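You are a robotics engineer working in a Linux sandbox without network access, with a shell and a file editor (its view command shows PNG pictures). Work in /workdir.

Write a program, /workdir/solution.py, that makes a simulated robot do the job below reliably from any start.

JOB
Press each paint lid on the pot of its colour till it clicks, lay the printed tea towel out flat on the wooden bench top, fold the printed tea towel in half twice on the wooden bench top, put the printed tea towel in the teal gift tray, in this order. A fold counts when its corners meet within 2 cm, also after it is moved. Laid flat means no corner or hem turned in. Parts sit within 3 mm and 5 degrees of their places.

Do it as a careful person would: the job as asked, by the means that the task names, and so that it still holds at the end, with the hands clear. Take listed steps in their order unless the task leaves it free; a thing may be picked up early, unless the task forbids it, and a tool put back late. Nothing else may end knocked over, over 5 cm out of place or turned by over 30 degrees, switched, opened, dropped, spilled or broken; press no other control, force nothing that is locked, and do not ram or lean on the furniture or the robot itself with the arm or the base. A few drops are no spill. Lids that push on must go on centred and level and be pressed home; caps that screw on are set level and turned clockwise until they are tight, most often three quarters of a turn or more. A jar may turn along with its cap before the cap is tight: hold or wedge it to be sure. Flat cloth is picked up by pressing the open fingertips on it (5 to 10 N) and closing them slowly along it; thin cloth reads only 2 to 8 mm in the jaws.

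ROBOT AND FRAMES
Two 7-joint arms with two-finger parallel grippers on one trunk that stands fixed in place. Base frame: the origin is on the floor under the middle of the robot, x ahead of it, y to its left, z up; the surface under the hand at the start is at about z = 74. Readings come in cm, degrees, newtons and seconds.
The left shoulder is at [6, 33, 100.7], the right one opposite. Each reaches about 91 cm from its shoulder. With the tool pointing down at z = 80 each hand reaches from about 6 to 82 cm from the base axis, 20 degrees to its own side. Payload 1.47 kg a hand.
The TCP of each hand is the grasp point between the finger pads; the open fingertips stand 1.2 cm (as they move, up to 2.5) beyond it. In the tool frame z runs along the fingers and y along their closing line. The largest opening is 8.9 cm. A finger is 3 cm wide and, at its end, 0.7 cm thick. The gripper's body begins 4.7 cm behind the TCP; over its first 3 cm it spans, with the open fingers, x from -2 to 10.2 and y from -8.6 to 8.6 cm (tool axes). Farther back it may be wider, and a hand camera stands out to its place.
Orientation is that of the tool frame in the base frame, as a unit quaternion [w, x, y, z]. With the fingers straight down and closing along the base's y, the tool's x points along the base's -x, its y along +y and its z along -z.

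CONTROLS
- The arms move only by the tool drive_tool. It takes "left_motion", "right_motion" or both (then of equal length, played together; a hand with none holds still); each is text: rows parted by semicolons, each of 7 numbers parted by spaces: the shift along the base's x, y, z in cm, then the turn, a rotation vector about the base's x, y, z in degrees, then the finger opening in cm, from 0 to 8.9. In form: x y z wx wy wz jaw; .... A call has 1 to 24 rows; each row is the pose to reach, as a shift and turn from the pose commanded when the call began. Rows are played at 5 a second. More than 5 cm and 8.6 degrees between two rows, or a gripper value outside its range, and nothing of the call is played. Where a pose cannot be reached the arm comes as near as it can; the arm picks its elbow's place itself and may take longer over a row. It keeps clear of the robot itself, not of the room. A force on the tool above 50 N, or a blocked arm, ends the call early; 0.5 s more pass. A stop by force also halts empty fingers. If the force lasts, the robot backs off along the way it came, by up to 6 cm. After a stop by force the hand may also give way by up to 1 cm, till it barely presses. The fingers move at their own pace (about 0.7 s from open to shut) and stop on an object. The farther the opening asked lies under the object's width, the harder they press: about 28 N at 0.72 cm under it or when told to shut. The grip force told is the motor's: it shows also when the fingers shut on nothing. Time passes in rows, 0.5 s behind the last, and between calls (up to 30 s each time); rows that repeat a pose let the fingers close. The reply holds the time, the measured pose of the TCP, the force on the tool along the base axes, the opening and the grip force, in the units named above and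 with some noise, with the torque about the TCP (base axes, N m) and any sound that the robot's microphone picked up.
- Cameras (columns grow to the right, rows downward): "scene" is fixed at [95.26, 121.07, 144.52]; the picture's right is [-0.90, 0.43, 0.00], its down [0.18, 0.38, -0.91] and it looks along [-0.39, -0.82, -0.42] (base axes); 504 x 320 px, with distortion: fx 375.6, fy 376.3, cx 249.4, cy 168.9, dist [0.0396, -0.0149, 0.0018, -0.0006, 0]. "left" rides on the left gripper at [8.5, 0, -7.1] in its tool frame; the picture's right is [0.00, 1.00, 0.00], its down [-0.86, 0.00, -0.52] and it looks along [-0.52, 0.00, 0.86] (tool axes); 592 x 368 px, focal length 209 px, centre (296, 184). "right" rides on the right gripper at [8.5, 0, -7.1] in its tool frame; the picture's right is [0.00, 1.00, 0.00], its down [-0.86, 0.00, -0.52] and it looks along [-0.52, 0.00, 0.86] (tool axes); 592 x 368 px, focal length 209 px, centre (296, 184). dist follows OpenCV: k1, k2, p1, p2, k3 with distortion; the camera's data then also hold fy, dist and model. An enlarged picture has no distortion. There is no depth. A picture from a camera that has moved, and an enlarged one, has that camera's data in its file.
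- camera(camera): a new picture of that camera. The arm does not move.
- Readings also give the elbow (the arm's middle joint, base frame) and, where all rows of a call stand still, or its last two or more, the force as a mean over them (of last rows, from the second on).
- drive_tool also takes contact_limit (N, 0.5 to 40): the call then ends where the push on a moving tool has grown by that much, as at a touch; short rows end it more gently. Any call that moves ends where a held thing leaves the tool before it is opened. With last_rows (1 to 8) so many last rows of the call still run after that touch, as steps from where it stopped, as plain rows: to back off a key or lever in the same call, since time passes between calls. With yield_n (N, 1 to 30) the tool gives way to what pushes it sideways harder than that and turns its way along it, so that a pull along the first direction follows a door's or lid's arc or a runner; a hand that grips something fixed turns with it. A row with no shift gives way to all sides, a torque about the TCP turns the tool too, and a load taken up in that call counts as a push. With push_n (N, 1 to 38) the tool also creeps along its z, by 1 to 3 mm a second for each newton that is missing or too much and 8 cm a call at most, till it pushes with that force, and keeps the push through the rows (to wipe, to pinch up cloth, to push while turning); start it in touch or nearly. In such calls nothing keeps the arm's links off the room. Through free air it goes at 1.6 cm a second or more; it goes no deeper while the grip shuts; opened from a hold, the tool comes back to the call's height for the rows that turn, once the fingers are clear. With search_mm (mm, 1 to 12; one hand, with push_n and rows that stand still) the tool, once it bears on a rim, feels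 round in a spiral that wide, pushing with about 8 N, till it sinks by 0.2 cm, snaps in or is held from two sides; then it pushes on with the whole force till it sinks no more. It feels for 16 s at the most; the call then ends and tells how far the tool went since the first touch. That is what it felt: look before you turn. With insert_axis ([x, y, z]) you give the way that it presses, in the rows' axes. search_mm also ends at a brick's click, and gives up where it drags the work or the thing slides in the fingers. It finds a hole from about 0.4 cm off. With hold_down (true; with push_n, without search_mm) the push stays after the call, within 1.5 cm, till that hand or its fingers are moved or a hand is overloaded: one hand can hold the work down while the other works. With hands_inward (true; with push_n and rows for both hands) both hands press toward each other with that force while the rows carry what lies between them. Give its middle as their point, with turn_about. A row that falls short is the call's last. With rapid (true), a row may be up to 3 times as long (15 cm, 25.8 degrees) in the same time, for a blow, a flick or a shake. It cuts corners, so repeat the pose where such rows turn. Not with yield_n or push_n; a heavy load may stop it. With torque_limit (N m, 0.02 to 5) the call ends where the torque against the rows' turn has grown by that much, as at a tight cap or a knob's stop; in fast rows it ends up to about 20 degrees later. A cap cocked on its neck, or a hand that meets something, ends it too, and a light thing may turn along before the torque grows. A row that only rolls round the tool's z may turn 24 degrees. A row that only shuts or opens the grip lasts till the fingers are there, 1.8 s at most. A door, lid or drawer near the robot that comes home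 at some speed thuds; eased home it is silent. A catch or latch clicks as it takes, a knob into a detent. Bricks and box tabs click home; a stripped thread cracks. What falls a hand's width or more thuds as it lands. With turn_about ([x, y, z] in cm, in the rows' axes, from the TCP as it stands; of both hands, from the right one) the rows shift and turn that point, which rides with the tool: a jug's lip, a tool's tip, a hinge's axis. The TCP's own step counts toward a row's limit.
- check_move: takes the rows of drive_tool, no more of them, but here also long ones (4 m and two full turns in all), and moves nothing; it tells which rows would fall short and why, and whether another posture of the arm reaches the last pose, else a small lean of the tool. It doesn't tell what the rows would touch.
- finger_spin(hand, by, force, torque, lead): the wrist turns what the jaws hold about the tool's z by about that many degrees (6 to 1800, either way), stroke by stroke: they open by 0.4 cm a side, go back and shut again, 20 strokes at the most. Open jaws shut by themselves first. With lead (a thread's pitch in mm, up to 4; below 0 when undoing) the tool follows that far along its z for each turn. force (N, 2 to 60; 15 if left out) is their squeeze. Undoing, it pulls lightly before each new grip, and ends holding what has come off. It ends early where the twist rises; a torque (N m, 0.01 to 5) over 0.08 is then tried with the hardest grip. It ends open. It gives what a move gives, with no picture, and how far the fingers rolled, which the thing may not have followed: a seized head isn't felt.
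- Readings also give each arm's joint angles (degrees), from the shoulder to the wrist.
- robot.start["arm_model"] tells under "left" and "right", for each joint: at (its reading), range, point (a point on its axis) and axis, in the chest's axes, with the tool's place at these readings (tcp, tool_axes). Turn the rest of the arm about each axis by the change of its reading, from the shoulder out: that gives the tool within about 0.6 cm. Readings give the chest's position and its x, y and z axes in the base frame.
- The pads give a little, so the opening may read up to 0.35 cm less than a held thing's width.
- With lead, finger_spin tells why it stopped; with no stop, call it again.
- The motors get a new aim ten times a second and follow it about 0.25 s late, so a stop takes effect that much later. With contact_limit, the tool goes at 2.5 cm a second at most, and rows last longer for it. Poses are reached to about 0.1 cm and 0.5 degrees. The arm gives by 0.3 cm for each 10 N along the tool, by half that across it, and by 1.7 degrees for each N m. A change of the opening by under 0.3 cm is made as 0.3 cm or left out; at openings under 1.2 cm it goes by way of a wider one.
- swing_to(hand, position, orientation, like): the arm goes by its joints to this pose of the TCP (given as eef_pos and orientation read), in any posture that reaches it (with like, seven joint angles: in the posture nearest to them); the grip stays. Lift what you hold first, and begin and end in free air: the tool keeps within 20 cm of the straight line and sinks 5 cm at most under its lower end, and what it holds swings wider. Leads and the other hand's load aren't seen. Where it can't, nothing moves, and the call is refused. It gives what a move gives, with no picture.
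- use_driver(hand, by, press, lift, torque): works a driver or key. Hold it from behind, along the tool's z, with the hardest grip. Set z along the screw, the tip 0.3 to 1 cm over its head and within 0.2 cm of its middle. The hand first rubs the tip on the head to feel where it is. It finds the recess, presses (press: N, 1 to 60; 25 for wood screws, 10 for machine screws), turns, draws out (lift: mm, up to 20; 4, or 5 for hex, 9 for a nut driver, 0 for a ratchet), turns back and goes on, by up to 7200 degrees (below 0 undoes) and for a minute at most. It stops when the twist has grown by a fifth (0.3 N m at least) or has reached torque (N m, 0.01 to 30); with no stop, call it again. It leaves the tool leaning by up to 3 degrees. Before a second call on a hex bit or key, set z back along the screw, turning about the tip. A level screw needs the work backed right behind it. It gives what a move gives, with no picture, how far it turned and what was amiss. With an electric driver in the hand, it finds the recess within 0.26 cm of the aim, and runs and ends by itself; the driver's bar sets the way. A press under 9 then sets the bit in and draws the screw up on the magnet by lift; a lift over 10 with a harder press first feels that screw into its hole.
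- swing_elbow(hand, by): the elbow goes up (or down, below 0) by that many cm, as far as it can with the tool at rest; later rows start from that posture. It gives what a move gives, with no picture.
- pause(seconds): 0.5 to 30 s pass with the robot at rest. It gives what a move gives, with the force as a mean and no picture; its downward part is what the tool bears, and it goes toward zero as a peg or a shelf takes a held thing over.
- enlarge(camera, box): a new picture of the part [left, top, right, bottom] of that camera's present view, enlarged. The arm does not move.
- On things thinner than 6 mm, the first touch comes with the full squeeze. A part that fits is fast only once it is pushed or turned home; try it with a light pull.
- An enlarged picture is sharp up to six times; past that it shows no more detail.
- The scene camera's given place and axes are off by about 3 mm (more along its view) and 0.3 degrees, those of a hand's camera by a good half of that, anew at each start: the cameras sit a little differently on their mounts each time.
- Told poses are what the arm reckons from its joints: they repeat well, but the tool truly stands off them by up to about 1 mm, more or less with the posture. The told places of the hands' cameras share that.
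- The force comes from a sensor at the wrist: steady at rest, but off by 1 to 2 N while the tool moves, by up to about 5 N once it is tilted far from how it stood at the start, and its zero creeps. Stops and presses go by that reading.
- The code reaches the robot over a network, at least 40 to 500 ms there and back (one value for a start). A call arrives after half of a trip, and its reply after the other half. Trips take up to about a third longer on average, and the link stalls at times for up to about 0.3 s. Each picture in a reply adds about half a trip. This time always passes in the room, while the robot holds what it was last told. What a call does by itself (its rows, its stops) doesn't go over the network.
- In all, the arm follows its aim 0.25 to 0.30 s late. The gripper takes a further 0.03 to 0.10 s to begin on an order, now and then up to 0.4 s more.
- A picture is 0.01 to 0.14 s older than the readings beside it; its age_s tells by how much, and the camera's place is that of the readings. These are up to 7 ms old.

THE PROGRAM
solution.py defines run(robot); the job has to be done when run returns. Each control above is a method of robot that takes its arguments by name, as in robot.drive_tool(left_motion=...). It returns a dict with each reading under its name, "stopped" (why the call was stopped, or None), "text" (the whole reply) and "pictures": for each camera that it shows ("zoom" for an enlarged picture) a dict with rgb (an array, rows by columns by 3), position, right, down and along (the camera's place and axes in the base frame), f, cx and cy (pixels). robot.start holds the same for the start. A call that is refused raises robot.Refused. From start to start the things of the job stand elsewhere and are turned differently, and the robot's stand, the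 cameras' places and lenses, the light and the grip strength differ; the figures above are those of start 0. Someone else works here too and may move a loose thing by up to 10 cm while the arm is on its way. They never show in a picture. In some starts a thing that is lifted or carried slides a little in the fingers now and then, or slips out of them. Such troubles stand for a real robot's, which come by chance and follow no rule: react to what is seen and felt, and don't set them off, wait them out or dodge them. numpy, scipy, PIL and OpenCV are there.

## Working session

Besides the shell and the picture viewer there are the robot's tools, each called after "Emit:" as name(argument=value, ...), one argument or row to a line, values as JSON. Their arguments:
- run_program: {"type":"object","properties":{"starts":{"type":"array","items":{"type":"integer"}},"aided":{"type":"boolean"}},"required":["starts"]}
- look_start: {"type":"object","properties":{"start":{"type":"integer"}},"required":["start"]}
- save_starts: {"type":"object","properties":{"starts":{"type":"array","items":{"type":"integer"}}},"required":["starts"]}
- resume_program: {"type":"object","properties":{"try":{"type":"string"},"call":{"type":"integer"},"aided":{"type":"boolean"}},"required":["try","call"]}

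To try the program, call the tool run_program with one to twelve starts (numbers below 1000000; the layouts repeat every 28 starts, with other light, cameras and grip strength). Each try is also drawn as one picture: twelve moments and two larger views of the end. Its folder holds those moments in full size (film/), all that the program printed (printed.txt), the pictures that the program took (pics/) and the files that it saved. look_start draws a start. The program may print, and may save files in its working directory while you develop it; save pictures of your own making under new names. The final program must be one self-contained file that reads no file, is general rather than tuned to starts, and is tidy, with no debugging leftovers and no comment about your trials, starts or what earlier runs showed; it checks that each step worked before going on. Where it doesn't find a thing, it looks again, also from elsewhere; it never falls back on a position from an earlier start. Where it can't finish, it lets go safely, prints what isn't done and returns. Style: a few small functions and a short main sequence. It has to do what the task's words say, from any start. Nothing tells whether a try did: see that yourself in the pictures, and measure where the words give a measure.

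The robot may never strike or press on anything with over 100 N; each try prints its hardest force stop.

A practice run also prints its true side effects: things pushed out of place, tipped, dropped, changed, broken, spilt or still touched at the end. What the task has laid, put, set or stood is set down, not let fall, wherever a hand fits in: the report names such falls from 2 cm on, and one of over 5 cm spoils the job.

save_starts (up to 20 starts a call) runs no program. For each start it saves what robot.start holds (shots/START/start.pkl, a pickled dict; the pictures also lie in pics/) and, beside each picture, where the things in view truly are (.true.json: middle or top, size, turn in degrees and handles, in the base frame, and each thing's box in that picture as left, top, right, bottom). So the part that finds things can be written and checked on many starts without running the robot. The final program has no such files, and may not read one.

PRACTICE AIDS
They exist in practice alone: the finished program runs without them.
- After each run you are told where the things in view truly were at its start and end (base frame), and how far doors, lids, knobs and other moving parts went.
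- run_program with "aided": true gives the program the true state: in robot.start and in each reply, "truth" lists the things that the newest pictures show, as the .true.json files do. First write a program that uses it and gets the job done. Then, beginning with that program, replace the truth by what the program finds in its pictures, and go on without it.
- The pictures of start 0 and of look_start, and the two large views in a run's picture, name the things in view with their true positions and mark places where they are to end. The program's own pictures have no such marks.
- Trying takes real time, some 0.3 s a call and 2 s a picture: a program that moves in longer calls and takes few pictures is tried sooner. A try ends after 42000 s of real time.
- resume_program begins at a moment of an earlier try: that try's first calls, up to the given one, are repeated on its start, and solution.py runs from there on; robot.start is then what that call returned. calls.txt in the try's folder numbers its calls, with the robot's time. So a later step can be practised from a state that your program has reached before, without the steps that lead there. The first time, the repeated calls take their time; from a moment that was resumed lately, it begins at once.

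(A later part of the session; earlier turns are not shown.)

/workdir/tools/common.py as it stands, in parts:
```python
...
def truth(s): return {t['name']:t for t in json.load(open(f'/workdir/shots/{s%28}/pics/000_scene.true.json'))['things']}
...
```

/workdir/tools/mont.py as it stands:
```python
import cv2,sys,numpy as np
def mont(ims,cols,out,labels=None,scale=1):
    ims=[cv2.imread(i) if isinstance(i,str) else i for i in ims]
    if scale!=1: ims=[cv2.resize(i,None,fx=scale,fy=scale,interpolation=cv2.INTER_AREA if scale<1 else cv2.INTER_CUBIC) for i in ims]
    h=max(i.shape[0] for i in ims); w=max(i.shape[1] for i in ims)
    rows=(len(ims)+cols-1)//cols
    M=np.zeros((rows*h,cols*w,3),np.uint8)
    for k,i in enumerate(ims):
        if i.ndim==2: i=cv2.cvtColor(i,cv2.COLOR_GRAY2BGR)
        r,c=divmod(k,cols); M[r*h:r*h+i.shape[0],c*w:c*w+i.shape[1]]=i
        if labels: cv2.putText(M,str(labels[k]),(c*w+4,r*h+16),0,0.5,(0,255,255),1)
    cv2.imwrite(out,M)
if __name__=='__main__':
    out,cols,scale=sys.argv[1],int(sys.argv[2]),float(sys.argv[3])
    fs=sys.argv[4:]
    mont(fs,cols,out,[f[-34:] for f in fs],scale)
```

```bash
cd /workdir && cat src/clothsee.py src/e8.py
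```

```text
LONG, SHORT = 48.0, 35.0
STARS = np.array([(2.67 + 10.67 * i, 3.5 + 7 * j) for i in range(2) for j in range(2)])
HEARTS = np.array([(8, 7), (8, 14), (18.67, 7)])
BENCH_AREA = (10, -70), (105, 75)
Corner = collections.namedtuple("Corner", "xy long short support")


def largest(mask, weight=None):
    """The connected part of the mask that holds the most weight."""
    parts, count = ndi.label(mask)
    totals = ndi.sum(mask if weight is None else weight, parts, range(1, count + 1))
    return parts == 1 + np.argmax(totals) if count and max(totals) > 0 else mask & False


class Scene(Plan):
    """Wood, tray and towel as one picture shows them on the level z."""

    def __init__(self, pic, z=TOP + 0.2, area=BENCH_AREA, cell=0.2, near_edge=0.0):
        super().__init__(pic, z, *area, cell)
        r, g, b = np.moveaxis(np.log(cv2.GaussianBlur(self.rgb, (0, 0), 0.8) + 5), -1, 0)
        self.clear = self.seen & (np.maximum(r, b) > 4.3)
        self.wood = self.clear & (r - b > 0.24) & (r - g < 0.45)
        self.teal = self.seen & (g - r > 0.35) & (b - g < 0.3)
        stars = self.clear & (b - g > 0.2) & (b - r > 0.3) & (g - r < 1.3 * (b - g))
        hearts = self.clear & (r - g > 0.4) & (r - g > 2.8 * (g - b))
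        warmth, blue = (np.median(v[self.wood]) if self.wood.any() else 0 for v in (r - b, b))
        pale = self.clear & (r - b < warmth - 0.12) & ((warmth - r + b).clip(max=0.4) + b - blue > 0.8) & (g - r < 0.2)
        cloth = ndi.binary_closing((pale | stars | hearts) & (self.xy[..., 0] > near_edge), iterations=2)
        self.cloth = ndi.binary_fill_holes(largest(ndi.binary_opening(cloth, iterations=2), stars))
        self.stars, self.hearts = self.middles(stars), self.middles(hearts)

    def middles(self, marks):
        _, _, stats, middles = cv2.connectedComponentsWithStats(np.uint8(marks & self.cloth))
        return self.low + self.cell * middles[1:, ::-1][stats[1:, -1] * self.cell ** 2 > 1.3]

    def points(self):
        if self.cloth.sum() * self.cell ** 2 < 4:
            raise Setback("the towel is not to be seen")
        return self.xy[self.cloth]

    def farthest(self, direction):
        return self.points()[np.argmax(self.points() @ direction)]

    def at(self, mask, xy):
        return ndi.map_coordinates(mask, ((np.atleast_2d(xy) - self.low) / self.cell).T, order=0)

    def corner(self, u, v, near=None):
        """The corner of the outline between the sides that face u and v."""
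        points = self.points()
        points = points[norm(points - (self.farthest(u + v) if near is None else near)) < 3.5]
        return u * np.percentile(points @ u, 98) + v * np.percentile(points @ v, 98)

    def frames(self):
        """For each star, taken as a corner star, the corner that the print implies and the ways of its long and short edge."""
        for star, heart, turn in itertools.product(self.stars, self.hearts, (1, -1)):
            if 5.2 < norm(heart - star) < 7.4:
                angle = heading(heart - star) - turn * heading(HEARTS[0] - STARS[0])
                axes = np.array([toward(angle), toward(angle + 90 * turn)])
                pairs = [(due, min(seen - star, key=lambda mark: norm(mark - due)))
                         for marks, seen in ((STARS[1:], self.stars), (HEARTS, self.hearts)) for due in (marks - STARS[0]) @ axes]
                errors = [nearest_turn(heading(mark) - heading(due), 0) for due, mark in pairs if norm(mark - due) < 1.7]
                if len(errors) > 1:
                    axes = np.array([toward(angle + np.mean(errors) + a) for a in (0, 90 * turn)])
                    yield Corner(star - STARS[0] @ axes, *axes, len(errors))

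    def corners(self):
        """The towel's own corners that lie open on the bench."""
        found = []
        for c in sorted(self.frames(), key=lambda c: -c.support):
            inside, outside = (c.xy + np.array(spots) @ [c.long, c.short] for spots in (
                [(1.2, 1.2), (1, 4), (4, 1.1)], [(-1.3, 1), (-1.3, 4), (1, -1.3), (4, -1.4)]))
            if self.at(self.cloth, inside).all() and self.at(self.seen & ~self.cloth, outside).all() and all(norm(c.xy - f.xy) > 4 for f in found):
                found.append(c._replace(xy=self.corner(-c.long, -c.short, c.xy)))
        return found


FACING = {"left": 270.0, "right": 90.0}
X, Y = np.eye(2)
STARTS = [20, 24, 13, 7, 25, 27, 1, 4, 0, 21, 18, 22]
_i = STARTS.index(START) if START in STARTS else 0
V = dict(d1=[3.0, 4.2, 5.6][_i % 3], pin=[1, 0][_i // 3 % 2], rel=["sweep", "unpinch"][_i // 6 % 2],
         d2=[5.6, 4.2, 5.6, 7.0][_i % 4], multi=["pin", "pin", "inside", "pin", "sym", "sym"][_i % 6])


def level_reach(hand, p):
    way = toward(p[3]) * np.sign(toward(p[3]) @ (p[:2] - SHOULDER[hand][:2]))
    p = p.copy()
    for _ in range(12):
        if stretch(hand, p) > 63.8:
            p[4:] += 2 * way
    return p


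def raised(p, dz):
    return p + vec(0, 0, dz, 0, 0, 0)


def zoom(bot, hands, tag):
    for h in hands:
        bot.look(h, (166, 130, 426, 292))
    log("Z_" + tag, *[bot.width(h) for h in hands])


def probe(bot, h, xy, yaw):
    bot.go(h, level_reach(h, pose(xy, TOP + 3.5, yaw)), level_reach(h, pose(xy, TOP + 1.6, yaw)), jaw=1.8)
    f0 = bot.force(h)[2]
    bot.shift(h, (0, 0, -2.0), step=0.3, contact_limit=3)
    z = bot.pose(h)[2]
    log("PROBE", z, bot.force(h)[2] - f0)
    bot.shift(h, (0, 0, 3))
    return z


def pinch(bot, bites, opening, floor, pin=0, step_up=0.0, force=7, tag=None):
    """bites: hand -> (middle, outward, yaw)"""
    def at(h, jaw):
        xy, out, yaw = bites[h]
        p = level_reach(h, pose(xy - out * pin * (opening - jaw) / 2, floor - step_up / 2, yaw))
        p[4:] -= out * np.degrees(np.arcsin(step_up / max(jaw, 3.5)))
        p[2] += step_up / 2 * max(0, 1 - jaw / 3.5) + 1.2 * np.sin(np.radians(abs(p[4:] @ toward(yaw))))
        return advance(p, TIP - tip_length(jaw))
    bot.follow({h: [reachable(h, raised(at(h, opening), 8), 64), raised(at(h, opening), 2.5), raised(at(h, opening), 1.5)] for h in bites}, jaw=opening)
    zero = {h: bot.force(h)[2] for h in bites}
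    bot.follow({h: [raised(at(h, opening), 0.4), at(h, opening)] for h in bites}, step=0.4)
    for _ in range(4):
        dz = {h: np.clip((bot.force(h)[2] - zero[h] - force) / 33, -0.25, 0.6) for h in bites}
        if all(bot.force(h)[2] - zero[h] > 1.5 for h in bites):
            break
        bot.play({h: [[0, 0, dz[h], 0, 0, 0, opening]] for h in bites})
    if tag:
        zoom(bot, bites, tag + "_open")
    jaws = [*np.arange(opening, 1.3, -0.5), 0]
    bot.play({h: [[*(tcp(at(h, j)) - tcp(at(h, opening)) + (0, 0, dz[h])), *(rotation(at(h, j)) * rotation(at(h, opening)).inv()).as_rotvec(degrees=True), j] for j in jaws] for h in bites})
    bot.follow({h: [raised(level_reach(h, pose(bot.pose(h), floor, bites[h][2])), 2.5)] for h in bites}, step=1.5)
    if tag:
        zoom(bot, bites, tag + "_up")
    return all(bot.width(h) > 0.08 for h in bites)


def release(bot, outs, floor, depth, mode, tag):
    bot.follow({h: [raised(bot.pose(h), floor + (0.35 if mode == "sweep" else 0.15) + 1.2 * np.sin(np.radians(norm(bot.pose(h)[4:]))) - bot.pose(h)[2])] for h in outs}, step=0.5)
    zoom(bot, outs, tag + "_down")
    if mode == "sweep":
        rows = {h: [[0, 0, 0, 0, 0, 0, 1.5]] + [[*(o * s), 0, 0, 0, 0, min(1.5 + 2 * s, depth + 1)] for s in np.arange(1, depth * 1.5 + 2, 1.0)] for h, o in outs.items()}
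    else:
        rows = {h: [[*(o * j / 2), tip_length(j) - tip_length(0), 0, 0, 0, j] for j in np.arange(1.3, depth + 1.5, 0.7)] for h, o in outs.items()}
    bot.play(rows)
    bot.follow({h: [raised(bot.pose(h), 4)] for h in outs})
    zoom(bot, outs, tag + "_free")


def lookout(h, xy, z=108):
    return reachable(h, pose(xy, z, FACING[h]))


def see(bot, h, **kw):
    return Scene(bot.look(h), near_edge=G["xn"], **kw)


def take(bot, h, xy, yaw, opening=5.0):
    for k in range(2):
        if pinch(bot, {h: (xy, toward(yaw + 90), yaw)}, opening + 1.5 * k, TOP + 0.4):
            return
    raise Setback("missed")


def trail(bot, h):
    """Hand h lays what it holds toward its own side; the other hand takes the trailing tip. Returns the length."""
    o, s, x = OTHER[h], SIDE[h], G["xn"] + 16
    yc = np.clip(0, G["y0"] - 13, G["y0"] + 13)
    P = lambda y, z: reachable(h, pose((x, yc + s * y), z, FACING[h]))
    here = bot.pose(h)
    wait = lookout(o, (x - 5, yc - s * 34), 102)
    bot.follow({h: [reachable(h, pose((here[:2] + (x, yc)) / 2, 118, FACING[h])), P(-9, 133)], o: [wait, wait]})
    bot.go(h, P(3, 122), P(12, 104), P(36, 90), step=3.5)
    bot.go(o, lookout(o, (x, yc - s * 3), 98))
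    for _ in range(3):
        scene = see(bot, o)
        tip = scene.farthest(-s * Y)
        short = 7 - s * (tip[1] - yc)
        log("TIP", tip, short)
        if short < 3:
            break
        bot.go(h, P(min(s * (bot.pose(h)[1] - yc) + short + 1, 58), 90), step=3.5)
    length = norm(bot.pose(h)[:3] - (*tip, TOP)) - 1
    points = scene.points()
    spot = points[abs(norm(points - tip) - 2.8) < 0.5].mean(0)
    take(bot, o, spot, FACING[o], 5.5)
    zoom(bot, [o], "tip")
    c = np.array(TRUTH["printed tea towel"]["own_corners"])
    log("TRAIL", length, *[norm(c - bot.pose(k)[:3]) for k in (h, o)])
    return length


def both(centre, z, span, yaws=FACING):
    return {h: reachable(h, pose(centre + SIDE[h] * Y * span / 2, z, yaws[h]), 63.5) for h in HANDS}


def through(bot, *stations, **kw):
    return bot.follow({h: [s[h] for s in stations] for h in stations[0]}, **kw)


def spread(bot, span, depth, tag):
    xn, yl = G["xn"], np.clip(0, G["y0"] - 4, G["y0"] + 4)
    near = max(xn + 2, 26)
    free = LONG - depth
    far = near + LONG + 3
    while stretch("left", both(vec(far, yl), TOP + free + 3, span)["left"]) > 63.6:
        far -= 1
    log("SPREAD", near, far, both(vec(far, yl), TOP + free + 3, span))
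    through(bot, both(vec(near + 14, yl), 100, span - 1), both(vec(far - 22, yl), TOP + free + 6, span))
    bot.look("scene")
    through(bot, both(vec(far, yl), TOP + free + 3, span))
    through(bot, both(vec(far - 2, yl), TOP + free - 4, span), both(vec(near + depth + 12, yl), TOP + 7, span), both(vec(near + depth + 4, yl), TOP + 2.2, span), both(vec(near + depth, yl), TOP + 1.5, span), step=3.5)
    release(bot, dict.fromkeys(HANDS, -X), TOP + 0.2, depth, V["rel"], tag)
    return overview(bot, vec(near + 22, yl), 108, tag)


def overview(bot, centre, z, tag):
    through(bot, {"left": lookout("left", (centre[0] - 8, centre[1] + 22), z), "right": lookout("right", centre + (0, -(z - 82) / 3), z)}, jaw=OPEN)
    scene = see(bot, "right")
    log("VIEW_" + tag, scene.cloth.sum() * 0.04 / 1680, TRUTH["printed tea towel"])
    return scene


def grip_edge(bot, scene, out, sides, yaws, depth, layers, tag):
    """Returns the span."""
    corners = {h: scene.corner(out, sides[h]) for h in HANDS}
    log("CORNERS", *corners.values())
    mode = V["multi"] if layers > 1 else ["sym", "pin"][V["pin"]]
    floor, up = TOP + 0.2, 0.15
    if layers > 1:
        p = corners["right"] - sides["right"] * 2
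        up = probe(bot, "right", p - out * depth, yaws["right"]) - probe(bot, "right", p + out * 3, yaws["right"])
        log("THICK", layers, up)
        floor = TOP + up
    gap = -1.2 if mode == "inside" else 0.6
    depth += 1.8 * (mode == "inside")
    bites = {h: (corners[h] - sides[h] * (1.5 + 0.5 * (layers > 1)) + out * (gap - depth) / 2, out, nearest_turn(heading(out) + 90, yaws[h], 180)) for h in HANDS}
    ok = pinch(bot, bites, depth + gap, floor, mode == "pin", 0 if mode == "inside" else up, 12 if mode == "inside" else 7, tag)
    log("GRIP_" + tag, ok, *[bot.width(h) for h in HANDS], TRUTH["printed tea towel"]["own_corners"])
    return norm(bites["left"][0] - bites["right"][0]), depth


def fold(bot, scene, u, sides, yaws, length, depth, layers, last, tag):
    tail = {h: scene.corner(u, sides[h]) for h in HANDS}
    span, depth = grip_edge(bot, scene, -u, sides, yaws, depth, layers, tag)
    end = (tail["left"] + tail["right"]) / 2
    drag = max(0, end @ u - last)
    end -= drag * u
    high = length / 2 - depth

    def at(back, z, reach=lambda h, p: reachable(h, p, 63.5)):
        return {h: reach(h, pose(end - u * back + sides[h] * span / 2, TOP + z, nearest_turn(heading(u) + 90, yaws[h], 180))) for h in HANDS}
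    through(bot, at(length / 2 + (0.45 * high if drag else 1), high), at(length / 2 - 2, high - 1.5), at(depth + 6, 7), step=3)
    for h in HANDS:
        guess = end + sides[h] * span / 2
        tail[h] = see(bot, h, z=TOP + 0.2 * layers, area=(guess - 9, guess + 9), cell=0.1).corner(u, sides[h])
    log("TAIL_" + tag, end, drag, *tail.values(), TRUTH["printed tea towel"]["own_corners"])
    if norm((tail["left"] + tail["right"]) / 2 - end) < 6 and abs(norm(tail["left"] - tail["right"]) - span - 3) < 4:
        end = (tail["left"] + tail["right"]) / 2
        v = unit(tail["left"] - tail["right"])
        u, sides = unit(u - v * (u @ v)), {"left": v, "right": -v}
    through(bot, at(depth + 2, 3.5, level_reach), at(depth, 1.6 + 0.4 * layers, level_reach), step=2)
    release(bot, dict.fromkeys(HANDS, u), TOP + 0.4 * layers, depth, V["rel"], tag)
    return overview(bot, end - u * length / 4, 108 if layers == 1 else 96, tag)


def axes(scene):
    angle = nearest_turn(cv2.minAreaRect(np.float32(scene.points()))[2], 0, 90)
    return toward(angle), toward(angle + 90)


def to_tray(bot, scene):
    u, v = axes(scene)
    span, depth = grip_edge(bot, scene, -v, {"left": u, "right": -u}, dict.fromkeys(HANDS, 180), V["d2"], 4, "tray")
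    t = TRUTH["towel tray"]
    tray, turn = vec(*t["top"][:2]), nearest_turn(t["yaw"], 0, 90)
    w = toward(turn)
    start = (bot.pose("left")[:2] + bot.pose("right")[:2]) / 2
    hang = SHORT / 2 - depth

    def at(xy, z, angle, reach=lambda h, p: reachable(h, p, 63.5)):
        return {h: reach(h, pose(xy + SIDE[h] * toward(angle) * span / 2, TOP + z, 180 + angle)) for h in HANDS}
    first = tray - w * 8.5
    lift = start + v * hang * 0.7
    through(bot, at(lift, hang, heading(u)), *[at(lift + (first - lift) * k, hang + 7, heading(u) + (turn + 90 - heading(u)) * min(1, 1.5 * k)) for k in np.linspace(0, 1, 10)], step=3)
    bot.look("scene")
    last = tray + w * (SHORT / 4 - depth)
    through(bot, at(first, hang + 1, turn + 90), at(last - w * 3, 4.5, turn + 90, level_reach), at(last, 2.8, turn + 90, level_reach), step=2)
    release(bot, dict.fromkeys(HANDS, w), TOP + 1.2, depth - 0.7, "unpinch", "tray")
    through(bot, {"left": lookout("left", tray + (0, 5), 100), "right": lookout("right", tray - (5, 35), 100)})
    bot.look("left")
    log("VIEW_tray", TRUTH["printed tea towel"])


def open_out(bot):
    h = "left"
    bot.go("right", lookout("right", (G["xn"] + 12, G["y0"] - 25), 102), jaw=OPEN)
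    tw = vec(*TRUTH["printed tea towel"]["centre"])[:2]
    bot.go(h, lookout(h, tw - (8, 0), 92))
    take(bot, h, tw - (3, 0), FACING[h])
    trail(bot, h)
    for _ in range(3):
        bot.fingers([h], OPEN)
        h = OTHER[h]
        length = trail(bot, h)
        if length > 47:
            break
    span = min(length, 54) - 1.5
    xn, y0 = G["xn"], np.clip(0, G["y0"] - 6, G["y0"] + 6)
    through(bot, both(vec(xn + 20, y0), 104, span - 8), both(vec(xn + 34, y0), 108, span))
    through(bot, both(vec(xn + 34, y0), 102, span), both(vec(xn + 10, y0), 82, span), both(vec(xn + 4, y0), 80, span), step=3.5)
    bot.fingers(["right"], 5)
    bot.go("right", raised(bot.pose("right"), 5), lookout("right", (xn + 22, y0 - 6), 104))
    scene = see(bot, "right")
    hold = bot.pose("left")[:2]
    ears = scene.ears()
    ear, out = min(ears, key=lambda e: abs(norm(e[0] - hold) - 32.5) + 8 * (1 - e[1][0]))
    log("EARS", [(np.round(e[0]).tolist(), round(norm(e[0] - hold), 1)) for e in ears], ear, TRUTH["printed tea towel"]["own_corners"])
    take(bot, "right", ear - out * 2.6, heading(hold - ear), 4.5)
    zoom(bot, ["right"], "ear")
    return spread(bot, np.clip(norm(bot.pose("left")[:3] - bot.pose("right")[:3]), 26, 31), 3.5, "first")


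G = {}


def main(robot):
    bot = Bot(Spy(robot))
    log(V)
    bx, by, _ = TRUTH["wooden bench top"]["top"]
    G.update(xn=bx - 40, y0=by - 2)
    bot.go("left", pose((35, 35), 105, 200))
    paints = PaintSet(bot)
    if START >= 0:
        paints.survey(COLOURS)
    for colour in [c for c, p in paints.lids.items() if p[1] > by - 29]:
        for yaw in (180, 180, 260):
            try:
                shut_pot(bot, paints, colour, yaw)
                break
            except Setback as trouble:
                log("SETBACK", colour, trouble)
                paints.lids.pop(colour, None)
    for _ in range(2):
        scene = open_out(bot)
        if TRUTH["printed tea towel"]["lies_open"] > 0.65:
            break
    span, depth = grip_edge(bot, scene, -X, {"left": Y, "right": -Y}, FACING, V["d1"], 1, "flat")
    scene = spread(bot, 32, depth, "flat")
    u, v = axes(scene)
    scene = fold(bot, scene, u, {"left": v, "right": -v}, FACING, LONG, V["d1"], 1, max(G["xn"] + 3, 32) + 24, "one")
    u, v = axes(scene)
    scene = fold(bot, scene, -v, {"left": u, "right": -u}, dict.fromkeys(HANDS, 180), SHORT, V["d2"], 2, max(18, -(G["y0"] + 24 - 17.5)), "two")
    to_tray(bot, scene)


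def run(robot):
    try:
        main(robot)
    except Exception:
        log(_tb.format_exc())
```

```bash
cd /workdir && cat src/lidsee.py src/lids.py; cat tools/common.py tools/fake.py tools/pv.py tools/seq.py tools/stage.py tools/ik.py; cat tmp/t6.py tmp/t8.py
```

```text
LID_RADIUS, LID_HEIGHT = 1.97, 1.2
RIM_INNER, RIM_OUTER, POT_TOP = 1.45, 1.71, TOP + 4.2
HUES = {"red": -1, "orange": 22, "yellow": 45, "green": 130, "blue": 224}
COLOURS = (*HUES, "black")
PAINT_AREA = (15, -100), (90, 15)


def hue_and_saturation(rgb):
    hsv = cv2.cvtColor(np.float32(rgb).reshape(-1, 1, 3) / 255, cv2.COLOR_RGB2HSV).reshape(np.shape(rgb))
    return hsv[..., 0], hsv[..., 1]


def colour_at(plan, i):
    """Names a round patch by its least glaring part."""
    rgb = plan.rgb[norm(plan.xy - plan.xy[i]) < 1.1]
    hue, saturation = hue_and_saturation(rgb[rgb.min(1) <= np.percentile(rgb.min(1), 35)].mean(0))
    name = min(HUES, key=lambda n: abs(nearest_turn(hue - HUES[n], 0)))
    return name if saturation > (0.16 if name == "green" else 0.27) else "black"


def spot_pots(pic):
    """Open pots by colour: white rings, darker inside and outside."""
    plan = Plan(pic, POT_TOP, *PAINT_AREA, 0.15)
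    white = np.log(cv2.GaussianBlur(plan.rgb.min(2), (0, 0), 0.7) + 20)
    inside, rim, outside = (plan.around(white, r) for r in (1.1, 1.6, 2.3))
    score = np.sort(np.sqrt(np.clip(rim - inside, 0, 0.5) * np.clip(rim - outside, 0, 0.5)), 0)[:10].mean(0)
    return {colour_at(plan, i): plan.xy[i] for i in plan.peaks(score, 0.23, 2)}


def spot_lids(pic):
    """Lids by colour: plain discs that stand out from wood."""
    plan = Plan(pic, TOP + LID_HEIGHT, *PAINT_AREA, 0.25)
    rgb = cv2.GaussianBlur(plan.rgb, (0, 0), 0.8)
    colour = lab(rgb) * np.float32([0.6, 1, 1])
    inside = plan.around(colour, 1.45)
    contrast = np.sort(norm(inside - plan.around(colour, 3.0)), 0)[1:5].mean(0)
    hue, saturation = hue_and_saturation(rgb)
    on_wood = plan.around(np.float32((hue < 50) & (saturation > 0.15)), 3.5).mean(0) > 0.35
    score = contrast / (norm(inside - colour).mean(0) + 4) * on_wood * ndi.binary_erosion(plan.seen, iterations=8)
    return {colour_at(plan, i): vec(*plan.xy[i], TOP + LID_HEIGHT) for i in plan.peaks(score, 1.8, 2)}


def round_edge(pic, image, discs, radius, near, far, step):
    """Outward steps of the image along each disc's outline, which lies at height near on the camera's side and far on the other.

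    A disc is x, y, z and the lean of its axis as in a pose."""
    axes = Rot.from_rotvec(np.c_[discs[:, 4], -discs[:, 3], 0 * discs[:, 3]], degrees=True).as_matrix()
    out = np.einsum("nij,jk->nki", axes[..., :2], toward(np.arange(0, 360, 7.5)))
    facing = np.einsum("nki,ni->nk", out, pic["position"] - discs[:, :3]) > radius
    middle = discs[:, None, :3] + np.where(facing, near, far)[..., None] * axes[:, None, :, 2]
    px = project(pic, middle + radius * out)
    way = px - project(pic, middle)
    way *= step / norm(way)[..., None]
    return sample(image, px + way) - sample(image, px - way)


def fit_disc(pic, image, rate, guess, spread):
    """Coarse to fine, from several tilts; returns the disc and how well its outline shows."""
    spread, scale = vec(*spread), pic["f"] / norm(guess[:3] - pic["position"])
    pitch = vec(0, 0, 0, *unit(pic["along"][:2])) * spread
    fits = []
    for disc in np.unique([guess - 1.5 * pitch, guess, guess + 1.5 * pitch], axis=0):
        for blur, shift, lean in ((0.2, 1, 0.2), (0.07, 0.35, 0.6), (0.035, 0.15, 0.3)):
            soft, step = cv2.GaussianBlur(image, (0, 0), blur * scale), 1.2 * blur * scale
            disc = maximise(lambda d: rate(soft, d, step) - 0.002 * norm((d - guess) / (spread + 1e-6)) ** 2, disc, spread * [shift, shift, shift, lean, lean], 9, 160)
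        fits.append((disc, rate(soft, disc[None], step)[0]))
    return max(fits, key=lambda fit: fit[1])


def fit_lid(pic, colour, guess, spread):
    def rate(image, discs, step):
        outline, face = (round_edge(pic, image, discs, LID_RADIUS, near, 0.56, step) for near in (-0.6, 0.56))
        return (np.arcsinh(-outline[..., 0] / 0.08) + 0.1 * np.arcsinh(abs(face[..., 1]) / 0.03)).mean(1) / 3
    image = np.dstack([tint(pic["rgb"], colour), np.log(np.float32(pic["rgb"]).mean(2) + 10)])
    return fit_disc(pic, image, rate, guess, spread)


def tint(rgb, colour):
    """How strongly each pixel shows this colour, whatever the shading."""
    rgb = np.float32(rgb) + 10
    if colour == "black":
        return -0.7 * np.log(rgb[..., 0]) - abs(rgb[..., 0] - rgb[..., 2]) / 150
    return rgb @ np.float32(np.cos(np.radians(HUES[colour] - vec(0, 120, 240)))) / rgb.mean(-1)


def fit_rim(pic, xy):
    def rate(image, discs, step):
        inner, outer = (np.tanh(round_edge(pic, image, discs, r, 0, 0, step) / 50).mean(1) for r in (RIM_INNER, RIM_OUTER))
        return 0.25 * inner - 0.75 * outer
    return fit_disc(pic, np.float32(pic["rgb"].min(2)), rate, vec(*xy, POT_TOP, 0, 0), (0.6, 0.6, 0.2, 0, 0))


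LID_HAND = "right"
PAINT_VIEWS = [pose((38, -46), 114, 340), pose((60, -46), 110, 180), pose((45, -68), 108, 250), pose((45, -25), 108, 250), pose((50, -55), 100, 100)]
CLOSE_UP = (176, 115, 416, 264)


class PaintSet:
    """Where the pots and the loose lids were last seen."""

    def __init__(self, bot):
        self.bot, self.pots, self.lids, self.shut = bot, {}, {}, set()
        self.views = itertools.cycle(PAINT_VIEWS)

    def survey(self, colours):
        for view in itertools.islice(self.views, len(PAINT_VIEWS)):
            self.bot.shift(LID_HAND, (0, 0, max(0, 88 - self.bot.pose(LID_HAND)[2])))
            self.bot.go(LID_HAND, reachable(LID_HAND, view))
            pic = self.bot.look(LID_HAND)
            open_pots = spot_pots(pic)
            self.pots.update(open_pots)
            for colour, lid in spot_lids(pic).items():
                raised = locate(pic, project(pic, lid), POT_TOP)
                if all(norm(raised[:2] - pot) > 2.5 for pot in self.pots.values()):
                    self.lids[colour] = lid
                elif colour not in open_pots:
                    self.lids.setdefault(colour, raised)
            if all(c in self.pots and c in self.lids for c in colours):
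                return True
        return False

    def yaw(self):
        """The hand's turn that closes the fingers along the rows of pots."""
        xy = np.array(list(self.pots.values()))
        gaps = [heading(a - b) for a, b in itertools.combinations(xy, 2) if norm(a - b) < 6.3]
        return np.median([nearest_turn(g, 180, 90) for g in gaps or [0]])


def upright(xy, z, yaw):
    return reachable(LID_HAND, pose(xy, z, yaw), 64.7)


def holds_lid(bot):
    return 3.7 < bot.width(LID_HAND) < 4.35


def finger_room(pic, lid):
    """The turn at which the fingers come down on the plainest ground."""
    plan = Plan(pic, lid[2] - LID_HEIGHT / 2, lid[:2] - 5, lid[:2] + 5, 0.2)
    offset, colour = plan.xy - lid[:2], lab(plan.rgb)
    ground = np.median(colour[abs(norm(offset) - 3.3) < 0.4], 0)

    def clutter(yaw):
        under = (abs(offset @ toward(yaw)) < 1.8) & (abs(abs(offset @ toward(yaw + 90)) - 3.5) < 0.65)
        return max(np.percentile(norm(colour[under] - ground), 95), 9) + abs(yaw - 180) / 30
    return min(range(90, 271, 10), key=clutter)


def fetch_lid(bot, colour, near, yaw):
    bot.go(LID_HAND, upright(near, near[2] + 7.5, yaw), jaw=5.4)
    pic = bot.look(LID_HAND, CLOSE_UP)
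    lid, quality = fit_lid(pic, colour, vec(*near, 0, 0), (0.7, 0.7, 0.5, 13, 13))
    log("LIDFIT", colour, lid, quality, TRUTH.get(colour + " paint lid"))
    if quality < 0.42:
        raise Setback("the lid is not where it was")
    yaw = finger_room(pic, lid) if norm(lid[3:]) < 9 else nearest_turn(heading(lid[3:]), 180, 180)
    bot.go(LID_HAND, upright(lid, lid[2] + 5, yaw))
    bot.go(LID_HAND, upright(lid, lid[2] - 0.9, yaw), step=0.45, contact_limit=3.5)
    depth = lid[2] - bot.pose(LID_HAND)[2]
    if depth > -0.1:
        bot.shift(LID_HAND, (0, 0, np.clip(depth - 0.35, 0.05, 0.5)))
        bot.fingers([LID_HAND], 0)
    if not holds_lid(bot):
        bot.fingers([LID_HAND], 5.4)
        raise Setback("the fingers did not get the lid")
    bot.go(LID_HAND, upright(lid, max(POT_TOP, lid[2]) + 2.5, yaw), step=3)


def seating_pose(bot, colour, paints):
    """Sees lid and pot in one picture; returns the pose that has the lid on the pot's neck."""
    for last in (False, True):
        bot.go(LID_HAND, upright(paints.pots[colour], POT_TOP + 7, paints.yaw()))
        if not holds_lid(bot):
            raise Setback("the lid slipped out")
        pic, hand = bot.look(LID_HAND, CLOSE_UP), bot.pose(LID_HAND)
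        rim, quality = fit_rim(pic, paints.pots[colour])
        paint = colour_at(Plan(pic, rim[2], rim[:2] - 1.2, rim[:2] + 1.2, 0.1), (12, 12))
        log("RIMFIT", colour, rim, quality, paint)
        if quality > 0.45 and paint in (colour, "black"):
            break
        if last or not paints.survey([colour]):
            raise Setback("the pot is not to be seen")
    paints.pots[colour] = rim[:2]
    lid, quality = fit_lid(pic, colour, vec(*advance(hand, -0.3)[:3], 0, 0), (0.3, 0.3, 0.3, 10, 10))
    log("INHAND", colour, lid - hand[[0, 1, 2, 4, 5]], quality, TRUTH.get(colour + " paint lid"))
    if quality < 0.35 or norm(lid[3:]) > 9:
        raise Setback("the lid sits askew in the fingers")
    goal = hand[:3] + rim[:3] - lid[:3]
    return upright(goal, goal[2] - 0.1, hand[3])


def set_lid(bot, goal):
    above = goal + vec(0, 0, 1.0, 0, 0, 0)
    bot.go(LID_HAND, goal + vec(0, 0, 2.5, 0, 0, 0), goal + vec(0, 0, 1.3, 0, 0, 0), above, step=2.5)
    bot.settle(LID_HAND, above)
    bot.go(LID_HAND, goal, step=0.1, contact_limit=3)
    log("SET", bot.pose(LID_HAND) - goal)
    if bot.pose(LID_HAND)[2] > goal[2] + 0.35:
        bot.fingers([LID_HAND], 0, 0, push_n=6, search_mm=2.5)
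    bot.fingers([LID_HAND], 4.7)
    bot.shift(LID_HAND, (0, 0, 2.5), step=1.3)


def press_lid(bot):
    """Presses with the shut fingertips, harder step by step and without side force, till the lid clicks."""
    bot.fingers([LID_HAND], 0)
    bot.go(LID_HAND, upright(bot.pose(LID_HAND), POT_TOP + 2.2, bot.pose(LID_HAND)[3]))
    zero = bot.force(LID_HAND)
    bot.shift(LID_HAND, (0, 0, -2), step=0.25, contact_limit=4)
    clicked = bot.heard("snap", "click")
    while not clicked and bot.force(LID_HAND)[2] < 40 and bot.pose(LID_HAND)[2] > POT_TOP:
        bot.shift(LID_HAND, (*(bot.force(LID_HAND) - zero)[:2] / 40, -0.3))
        clicked = bot.heard("snap", "click")
    bot.shift(LID_HAND, (0, 0, 4), step=2)
    return clicked


def lay_aside(bot, paints):
    """Sets the held lid down on bare bench, where it lies level."""
    spot = np.mean(list(paints.pots.values()), 0) + (-3, 17)
    while any(norm(spot - lid[:2]) < 8 for lid in paints.lids.values()):
        spot[1] += 2
    bot.go(LID_HAND, upright(spot, POT_TOP + 5, 180))
    bot.go(LID_HAND, upright(spot, TOP, 180), step=0.45, contact_limit=5)
    bot.fingers([LID_HAND], 4.5, 5.4)


def shut_pot(bot, paints, colour, yaw):
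    if not (colour in paints.pots and colour in paints.lids or paints.survey([colour])):
        raise Setback("lid or pot not found")
    fetch_lid(bot, colour, paints.lids[colour], yaw)
    set_lid(bot, seating_pose(bot, colour, paints))
    paints.lids[colour] = vec(*paints.pots[colour], POT_TOP)
    if press_lid(bot):
        paints.shut.add(colour)


def shut_pots(bot):
    """Returns the colours whose pots are still open."""
    paints = PaintSet(bot)
    paints.survey(COLOURS)
    for colour in sorted(COLOURS, key=lambda c: paints.pots.get(c, [99])[0]):
        for yaw in (180, 180, 260, 100, 220, 140):
            try:
                shut_pot(bot, paints, colour, yaw)
            except Setback as trouble:
                log("SETBACK", colour, trouble)
                paints.lids.pop(colour, None)
                if holds_lid(bot):
                    lay_aside(bot, paints)
            if colour in paints.shut:
                break
    return set(COLOURS) - paints.shut
import sys,json,glob,os,pickle,cv2,numpy as np
sys.path.insert(0,'/workdir/tools')
from mont import mont
def loadpic(f):
    p=json.load(open(f[:-4]+'.json'))
    for k in ('position','right','down','along'): p[k]=np.array(p[k],float)
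    p['rgb']=cv2.imread(f)[:,:,::-1].copy(); p['file']=f
    return p
def runpics(r):
    return [loadpic(f) for f in sorted(glob.glob(f'/workdir/runs/{r}/pics/*.png')) if not os.path.basename(f).startswith('000')]
def start(s): return pickle.load(open(f'/workdir/shots/{s}/start.pkl','rb'))
def truth(s): return {t['name']:t for t in json.load(open(f'/workdir/shots/{s%28}/pics/000_scene.true.json'))['things']}
def src(*names):
    g={}
    exec(''.join(open(f'/workdir/src/{n}.py').read() for n in names),g)
    return g
"""Kinematic stand-in for the robot: catches coding slips and row-limit refusals before a real try."""
import sys; sys.path.insert(0,'/workdir/tools')
from common import *
from scipy.spatial.transform import Rotation as Rot
class Fake:
    class Refused(Exception): pass
    def __init__(s,k):
        s.start=start(k); s.start['truth']=list(truth(k).values()); s.st=dict(s.start); s.t=0
    def drive_tool(s,**kw):
        st=dict(s.st); lim=3 if kw.get('rapid') else 1
        for h in('left','right'):
            if h+'_motion' not in kw: continue
            rows=np.array([[float(v) for v in r.split()] for r in kw[h+'_motion'].split(';')])
            assert len(rows)<=24 and rows[:,6].min()>=0 and rows[:,6].max()<=8.9
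            pr=np.zeros(7)
            for r in rows:
                assert np.linalg.norm(r[:3]-pr[:3])<=5*lim,(h,r,pr)
                assert np.degrees((Rot.from_rotvec(r[3:6],degrees=True)*Rot.from_rotvec(pr[3:6],degrees=True).inv()).magnitude())<=8.6*lim,(h,r,pr)
                j=list(st[h+'_joint angles']); j[6]+=(1 if h=='left' else -1)*(Rot.from_rotvec(r[3:6],degrees=True)*Rot.from_rotvec(pr[3:6],degrees=True).inv()).as_rotvec(degrees=True)[2]; st[h+'_joint angles']=j
                pr=r
            st[h+'_eef_pos']=list(np.array(st[h+'_eef_pos'])+pr[:3])
            w,x,y,z=st[h+'_orientation']; q=(Rot.from_rotvec(pr[3:6],degrees=True)*Rot.from_quat([x,y,z,w])).as_quat(); st[h+'_orientation']=[q[3],*q[:3]]
            st[h+'_width']=max(pr[6],0.3)
        s.t+=len(rows)*.2+.8; st['time_s']=s.t; s.st=st
        return st
    def camera(s,camera): return s.st
    def _pic(s,camera):
        return dict(s.start['pictures'][camera])
    def camera(s,camera): return {'pictures':{camera:s._pic(camera)}}
    def enlarge(s,camera,box): return {'pictures':{'zoom':s._pic(camera)}}
import sys,glob,os
sys.path.insert(0,'/workdir/tools')
from mont import mont
# usage: pv.py cols scale run:idx,idx ...   (idx among the program's own pictures)
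cols,scale=int(sys.argv[1]),float(sys.argv[2]); fs=[];lab=[]
for a in sys.argv[3:]:
    r,_,ix=a.partition(':')
    ps=[p for p in sorted(glob.glob(f'/workdir/runs/{r}/pics/*.png')) if not os.path.basename(p).startswith('000')]
    idx=range(len(ps)) if not ix else [int(i) for i in ix.split(',')]
    for i in idx: fs.append(ps[i]); lab.append(f'{r}:{i} '+os.path.basename(ps[i])[:-4])
mont(fs,cols,'/workdir/tmp/a.png',lab,scale)
# seq.py RUN starts keys cols scale : for each start, pictures before the KEY lines (key[:off[:nth]])
import sys; sys.path.insert(0,'/workdir/tools')
from stage import *
run,starts,keys,cols,scale=sys.argv[1:6]
ims=[];lab=[]
for s in starts.split(','):
    d=f'/workdir/runs/{run}_start{s}' if run!='-' else glob.glob(f'/workdir/runs/{s}_*')[0]
    for k in keys.split(','):
        a=k.split(':'); f=picbefore(d,a[0],*map(int,a[1:]))
        ims.append(cv2.resize(cv2.imread(f),(592,368),interpolation=cv2.INTER_AREA) if f else np.zeros((368,592,3),np.uint8)); lab.append(s+' '+k)
mont(ims,int(cols),'/workdir/tmp/a.png',lab,float(scale))
# stage.py RUN KEY cols scale [offset] [nth] : montage of the picture taken just before the log line starting with KEY
import sys,re; sys.path.insert(0,'/workdir/tools')
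from common import *
def picbefore(d,key,off=0,nth=0):
    k=None;ks=[]
    for l in open(d+'/log.txt'):
        m=re.search(r'PIC (\d+)',l)
        if m: k=int(m.group(1))
        if l.startswith(key): ks.append(k)
    if len(ks)<=nth or not ks: return None
    ps=[p for p in sorted(glob.glob(d+'/pics/*.png')) if not os.path.basename(p).startswith('000')]
    return ps[ks[nth]+off]
if __name__=='__main__':
    run,key,cols,scale=sys.argv[1],sys.argv[2],int(sys.argv[3]),float(sys.argv[4])
    off=int(sys.argv[5]) if len(sys.argv)>5 else 0
    nth=int(sys.argv[6]) if len(sys.argv)>6 else 0
    fs=[];lab=[]
    for d in sorted(glob.glob(f'/workdir/runs/{run}_start*'),key=lambda d:int(d.split('start')[-1])):
        f=picbefore(d,key,off,nth)
        if f: fs.append(f); lab.append(d.split('start')[-1]+' '+os.path.basename(f))
    mont(fs,cols,'/workdir/tmp/a.png',lab,scale)
import sys; sys.path.insert(0,'/workdir/tools')
from common import *
from scipy.spatial.transform import Rotation as Rot
from scipy.optimize import least_squares
G=src('base')
S=start(0); M=S['arm_model']
def joints(h): return [dict(at=a,range=r,point=p,axis=x) for a,r,p,x in zip(*(M[h][k] for k in ('at','range','point','axis')))]
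def fk(h,q):
    R=np.eye(3); t=np.zeros(3)
    for j,a in zip(joints(h),q):
        r=Rot.from_rotvec(np.array(j['axis'])*(a-j['at']),degrees=True).as_matrix(); p=np.array(j['point'])
        t=t+R@(p-r@p); R=R@r
    return R@np.array(M[h]['tcp'])+t+[0,0,100.73], R@np.array(M[h]['tool_axes']).T
def ik(h,p,q0=None):
    J=joints(h); lo,hi=np.array([j['range'] for j in J]).T
    q0=np.clip(q0 if q0 is not None else [0,0,0,110,0,70,0],lo+1,hi-1); T=G['tcp'](p); Rg=G['rotation'](p).as_matrix()
    def f(q):
        t,R=fk(h,q); return np.r_[t-T,20*Rot.from_matrix(R@Rg.T).as_rotvec(),1e-4*(q-q0)]
    r=least_squares(f,q0,bounds=(lo,hi),max_nfev=60); return r.x,np.linalg.norm(r.fun[:6])
if __name__=='__main__':
    print([j['range'] for j in joints('right')])
    for z in (74,85,100,115):
        for lean in (0,15,-15):
            print(z,lean,[(r,round(ik('right',G['pose']((6+r,-33),z,180,(lean,0)))[1],1)) for r in (10,13,16,19,22,25,28)])
import sys; sys.path.insert(0,'tools')
from fake import *
g={}; exec(open('solution.py').read(),g)
k=int(sys.argv[1]); t=truth(k); bx,by,_=t['wooden bench top']['top']
class S(g['Scene']):
    def __init__(s,pic,z=74,area=g['BENCH_AREA'],cell=0.2,near_edge=0):
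        super().__init__(pic,z,area,cell,near_edge)
        s.cloth=(abs(s.xy[...,0]-(bx-22))<14)&(abs(s.xy[...,1]-by)<17)
g['Scene']=S
g['run'](Fake(k))
import sys,re,time; sys.path.insert(0,'tools')
from common import *
g=src('base','geom','clothsee'); globals().update(g)
ims=[];lab=[];errs=[];tt=[]
for d in sorted(glob.glob('runs/010_start*')):
    s=int(d.split('start')[1]); ps=[p for p in sorted(glob.glob(d+'/pics/*.png')) if not os.path.basename(p).startswith('000')]
    for l in open(d+'/log.txt'):
        m=re.search(r'PIC (\d+)',l)
        if m: k=int(m.group(1))
        if l.startswith(('TIP','EARS','VIEW_f')):
            p=loadpic(ps[k]); t=time.time(); S=Scene(p,near_edge=truth(s)['wooden bench top']['top'][0]-40); cs=S.corners(); tt.append(time.time()-t)
            tc=np.array([t for t in json.load(open(d+'/truth%03d.json'%k)) if t['name']=='printed tea towel'][0]['own_corners'])
            bad=False
            for c in cs:
                i=np.argmin(norm(tc[:,:2]-c.xy)); e=norm(tc[i,:2]-c.xy); errs.append(e)
                if e>1.5: bad=True
            miss=[q for q in tc if q[2]<75 and all(norm(q[:2]-c.xy)>2 for c in cs) and S.cloth[norm(S.xy-q[:2])<3].mean()<0.3 and S.cloth[norm(S.xy-q[:2])<3].mean()>0.2]
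            if bad or miss:
                im=np.uint8(S.rgb[...,::-1]).copy(); P=lambda q:tuple(int(v) for v in ((q-S.low)/S.cell)[::-1])
                for c in cs: cv2.line(im,P(c.xy),P(c.xy+8*c.long),(0,255,0)); cv2.line(im,P(c.xy),P(c.xy+4*c.short),(255,0,255))
                for q in miss: cv2.circle(im,P(q[:2]),5,(0,255,255),1)
                for q in [*S.stars,*S.hearts]: cv2.circle(im,P(q),1,(255,255,255),1)
                q=miss[0][:2] if miss else max(cs,key=lambda c:norm(tc[:,:2]-c.xy).min()).xy
                ims.append(cv2.getRectSubPix(im,(170,170),P(q))); lab.append(f'{s} {l[:4]} {"BAD"*bad}')
print(len(errs),np.percentile(errs,[50,90,95,100]),max(tt),len(tt))
mont(ims,9,'tmp/a.png',lab,1)
```

```bash
cd /workdir && ls runs | tail -20; nproc; free -g; python -c "import mujoco; print(mujoco.__version__)"; pip list 2>/dev/null | head -50; which gcc g++ cc clang
```

```text
008_start48
008_start50
008_start51
008_start53
009_start10
009_start12
009_start15
009_start5
010_start0
010_start1
010_start13
010_start18
010_start20
010_start21
010_start22
010_start24
010_start25
010_start27
010_start4
010_start7
2
               total        used        free      shared  buff/cache   available
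Mem:               3           0           3           0           0           3
Swap:              0           0           0
3.10.0which: no gcc in (/usr/local/sbin:/usr/local/bin:/usr/sbin:/usr/bin:/sbin:/bin)
which: no g++ in (/usr/local/sbin:/usr/local/bin:/usr/sbin:/usr/bin:/sbin:/bin)
which: no cc in (/usr/local/sbin:/usr/local/bin:/usr/sbin:/usr/bin:/sbin:/bin)
which: no clang in (/usr/local/sbin:/usr/local/bin:/usr/sbin:/usr/bin:/sbin:/bin)
```

```bash
cd /workdir && python - <<'E'
import sys; sys.path.insert(0,'tools')
from common import *
for s in range(28):
    t=truth(s); b=t['wooden bench top']['top']; tr=t['towel tray']; tw=t['printed tea towel']
    print(s,'xn %.0f by %.0f'%(b[0]-40,b[1]),'tray',tr['top'][:2],tr['yaw'],'heap',tw['centre'][:2],'R %.0f'%np.hypot(tr['top'][0]-6-6,tr['top'][1]-10+33))
print(truth(0)['printed tea towel'])
E
grep -n "push_n" src/e*.py | head; grep -h "VIEW_one\|VIEW_flat" runs/010_start2[01]/log.txt | cut -c1-500; grep -h "swing_elbow\|joint 1" runs/009*/log.txt runs/010*/log.txt | cut -c1-330 | head -8
```

```text
0 xn 27 by -8 tray [40.1, 30.5] -89.0 heap [69.3, 38.0] R 60
1 xn 32 by -13 tray [44.8, 27.6] -88.0 heap [77.2, 37.0] R 60
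2 xn 22 by -23 tray [36.3, 16.3] -92.0 heap [63.6, 24.0] R 46
3 xn 22 by -13 tray [35.8, 26.5] -94.0 heap [63.3, 34.2] R 55
4 xn 27 by -18 tray [40.8, 24.3] -94.0 heap [67.7, 31.5] R 55
5 xn 22 by -3 tray [34.7, 37.5] -88.0 heap [64.8, 44.6] R 65
6 xn 32 by -3 tray [45.7, 36.4] -88.0 heap [73.3, 43.2] R 68
7 xn 27 by -28 tray [42.1, 11.2] -91.0 heap [69.6, 17.8] R 46
8 xn 27 by -13 tray [41.8, 26.5] -92.0 heap [69.1, 32.6] R 58
9 xn 22 by -23 tray [35.2, 19.1] -90.0 heap [63.1, 25.1] R 48
10 xn 22 by -3 tray [34.5, 38.9] -90.0 heap [62.6, 42.3] R 66
11 xn 27 by -23 tray [41.7, 15.7] -90.0 heap [66.5, 24.3] R 49
12 xn 22 by -3 tray [36.1, 35.8] -88.0 heap [62.9, 39.2] R 64
13 xn 22 by -3 tray [36.1, 39.4] -94.0 heap [63.6, 40.9] R 67
14 xn 32 by -13 tray [45.8, 28.3] -90.0 heap [74.0, 37.8] R 61
15 xn 27 by 2 tray [41.3, 42.2] -91.0 heap [70.9, 49.1] R 71
16 xn 27 by -23 tray [40.2, 18.8] -86.0 heap [69.5, 24.6] R 50
17 xn 32 by -13 tray [45.5, 26.9] -93.0 heap [73.4, 36.8] R 60
18 xn 32 by -28 tray [46.3, 12.8] -94.0 heap [72.6, 19.2] R 50
19 xn 32 by -23 tray [45.0, 17.9] -92.0 heap [73.8, 23.8] R 53
20 xn 22 by -13 tray [34.6, 30.4] -91.0 heap [62.5, 30.0] R 58
21 xn 27 by -18 tray [40.4, 21.4] -85.0 heap [70.1, 29.2] R 53
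22 xn 22 by -13 tray [35.1, 28.1] -94.0 heap [62.6, 34.8] R 56
23 xn 32 by -3 tray [46.0, 36.8] -87.0 heap [73.0, 44.3] R 69
24 xn 22 by -13 tray [35.1, 28.4] -92.0 heap [63.2, 34.3] R 56
25 xn 32 by -3 tray [44.9, 37.5] -88.0 heap [76.2, 46.7] R 69
26 xn 22 by -13 tray [36.2, 27.4] -88.0 heap [63.5, 31.4] R 56
27 xn 32 by -13 tray [45.1, 26.6] -93.0 heap [75.0, 35.4] R 60
{'name': 'printed tea towel', 'centre': [69.3, 38.0, 76.0], 'corners': [[59.9, 31.6, 76.0], [78.9, 29.9, 76.6], [83.8, 43.0, 75.0], [60.9, 45.7, 77.5]], 'top_z': 80.3, 'own_corners': [[74.9, 43.7, 74.1], [67.6, 44.2, 74.1], [71.0, 39.6, 74.8], [73.3, 43.3, 75.2]], 'lies_open': 0.21, 'box': [155, 235, 244, 293]}
src/e2.py:4:    b.fingers([h], opening, opening, *np.linspace(opening, 0, 8), 0, push_n=7)
src/e5.py:97:            b.fingers([h], 0, 0, 0, push_n=36, search_mm=4)
src/e5.py:100:                b.fingers([h], 0, 0, 0, push_n=f)
VIEW_flat 1.0 {'name': 'printed tea towel', 'centre': [47.5, -10.7, 74.3], 'corners': [[26.3, 4.6, 75.4], [23.8, -27.1, 74.8], [72.9, -27.3, 74.1], [71.1, 7.9, 74.8]], 'top_z': 78.1, 'own_corners': [[71.1, 7.9, 74.8], [72.9, -27.3, 74.1], [23.8, -27.1, 74.8], [27.6, 5.3, 78.0]], 'lies_open': 0.94}
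VIEW_one 0.51 {'name': 'printed tea towel', 'centre': [46.9, -10.5, 74.4], 'corners': [[34.0, 6.6, 75.4], [35.7, -29.1, 74.7], [61.3, -26.0, 74.1], [57.6, 7.6, 74.6]], 'top_z': 77.0, 'own_corners': [[57.6, 7.6, 74.6], [59.1, -27.2, 74.1], [61.3, -26.0, 74.1], [58.0, 4.8, 74.4]], 'lies_open': 0.49}
VIEW_flat 0.97 {'name': 'printed tea towel', 'centre': [53.1, -13.0, 74.3], 'corners': [[31.8, -0.5, 74.4], [30.8, -31.0, 74.3], [77.3, -26.8, 74.2], [74.5, 7.8, 74.1]], 'top_z': 77.2, 'own_corners': [[74.5, 7.8, 74.1], [77.3, -26.8, 74.2], [30.8, -31.0, 74.3], [31.8, -0.5, 74.4]], 'lies_open': 0.92}
VIEW_one 0.49 {'name': 'printed tea towel', 'centre': [48.1, -9.6, 74.6], 'corners': [[35.6, 6.7, 75.5], [38.8, -29.0, 75.2], [61.1, -24.8, 74.5], [56.6, 9.4, 74.1]], 'top_z': 77.7, 'own_corners': [[56.6, 9.4, 74.1], [61.1, -24.8, 74.5], [59.6, -24.4, 74.5], [56.9, 6.8, 74.8]], 'lies_open': 0.47}
30 20 355 20 0 [(-8, 0.1, 0.1), (-3, 0.1, 0.1), (2, 0.1, 0.1), (7, 0.1, 0.1), (12, 0.1, 1.7), ['right hand out of reach, approached as far as the arm can: row 2 (row 2: joint 1 at its end (1 is at the shoulder); short by 1.7 cm and 0.0 degrees)']] [16.6, 25.98, 127.61] [33.19, -30.01, 112.39]
30 20 355 20 -12 [(-8, 0.2, 0.1), (-3, 0.1, 0.1), (2, 0.1, 0.1), (7, 0.1, 0.2), (12, 0.0, 1.7), ['right hand out of reach, approached as far as the arm can: row 2 (row 2: joint 1 at its end (1 is at the shoulder); short by 1.8 cm and 0.0 degrees)']] [20.29, 25.71, 125.71] [32.9, -30.0, 113.1]
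30 13.5 355 20 0 [(-8, 0.1, 0.0), (-3, 0.1, 0.1), (2, 0.1, 0.1), (7, 0.1, 0.1), (12, 0.0, 1.7), ['right hand out of reach, approached as far as the arm can: row 2 (row 2: joint 1 at its end (1 is at the shoulder); short by 1.8 cm and 0.0 degrees)']] [20.5, 42.12, 125.1] [33.0, -29.81, 112.9]
30 13.5 355 20 -12 [(-8, 0.2, 0.2), (-3, 0.1, 0.1), (2, 0.1, 0.1), (7, 0.1, 0.1), (12, 0.1, 1.7), ['right hand out of reach, approached as far as the arm can: row 2 (row 2: joint 1 at its end (1 is at the shoulder); short by 1.7 cm and 0.0 degrees)']] [23.61, 41.48, 123.1] [32.99, -29.91, 112.79]
38 13.5 355 0 0 [(-8, 0.1, 0.1), (-3, 0.1, 0.1), (2, 0.1, 0.1), (7, 0.1, 0.1), (12, 0.2, 0.2), (17, 2.5, 4.7), ['right hand out of reach, approached as far as the arm can: row 1 (row 1: joint 1 at its end (1 is at the shoulder); short by 2.2 cm and 0.0 degrees)']] [21.61, 36.7, 125.81] [34.81, -30.21, 107.62]
38 13.5 355 20 0 [(-8, 0.2, 0.1), (-3, 0.1, 0.2), (2, 0.1, 0.0), (7, 0.1, 0.0), (12, 0.1, 0.0), (17, 2.5, 5.1), ['right hand out of reach, approached as far as the arm can: row 1 (row 1: joint 1 at its end (1 is at the shoulder); short by 2.5 cm and 0.0 degrees)']] [21.39, 36.39, 125.88] [34.6, -30.09, 108.3]
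38 13.5 355 20 -12 [(-8, 0.2, 0.1), (-3, 0.1, 0.1), (2, 0.1, 0.1), (7, 0.1, 0.1), (12, 0.1, 0.1), (17, 2.4, 5.0), ['right hand out of reach, approached as far as the arm can: row 1 (row 1: joint 1 at its end (1 is at the shoulder); short by 2.5 cm and 0.0 degrees)']] [18.89, 20.19, 124.31] [34.8, -30.11, 107.61]
38 13.5 180 42 0 [(-8, 0.1, 0.0), (-3, 0.1, 0.1), (2, 0.2, 0.1), (7, 0.2, 0.1), (12, 0.1, 2.6), ['right hand out of reach, approached as far as the arm can: row 2 (row 2: joint 1 at its end (1 is at the shoulder); short by 2.7 cm and 0.0 degrees)']] [15.82, 21.6, 126.4] [35.5, -30.18, 103.89]
```

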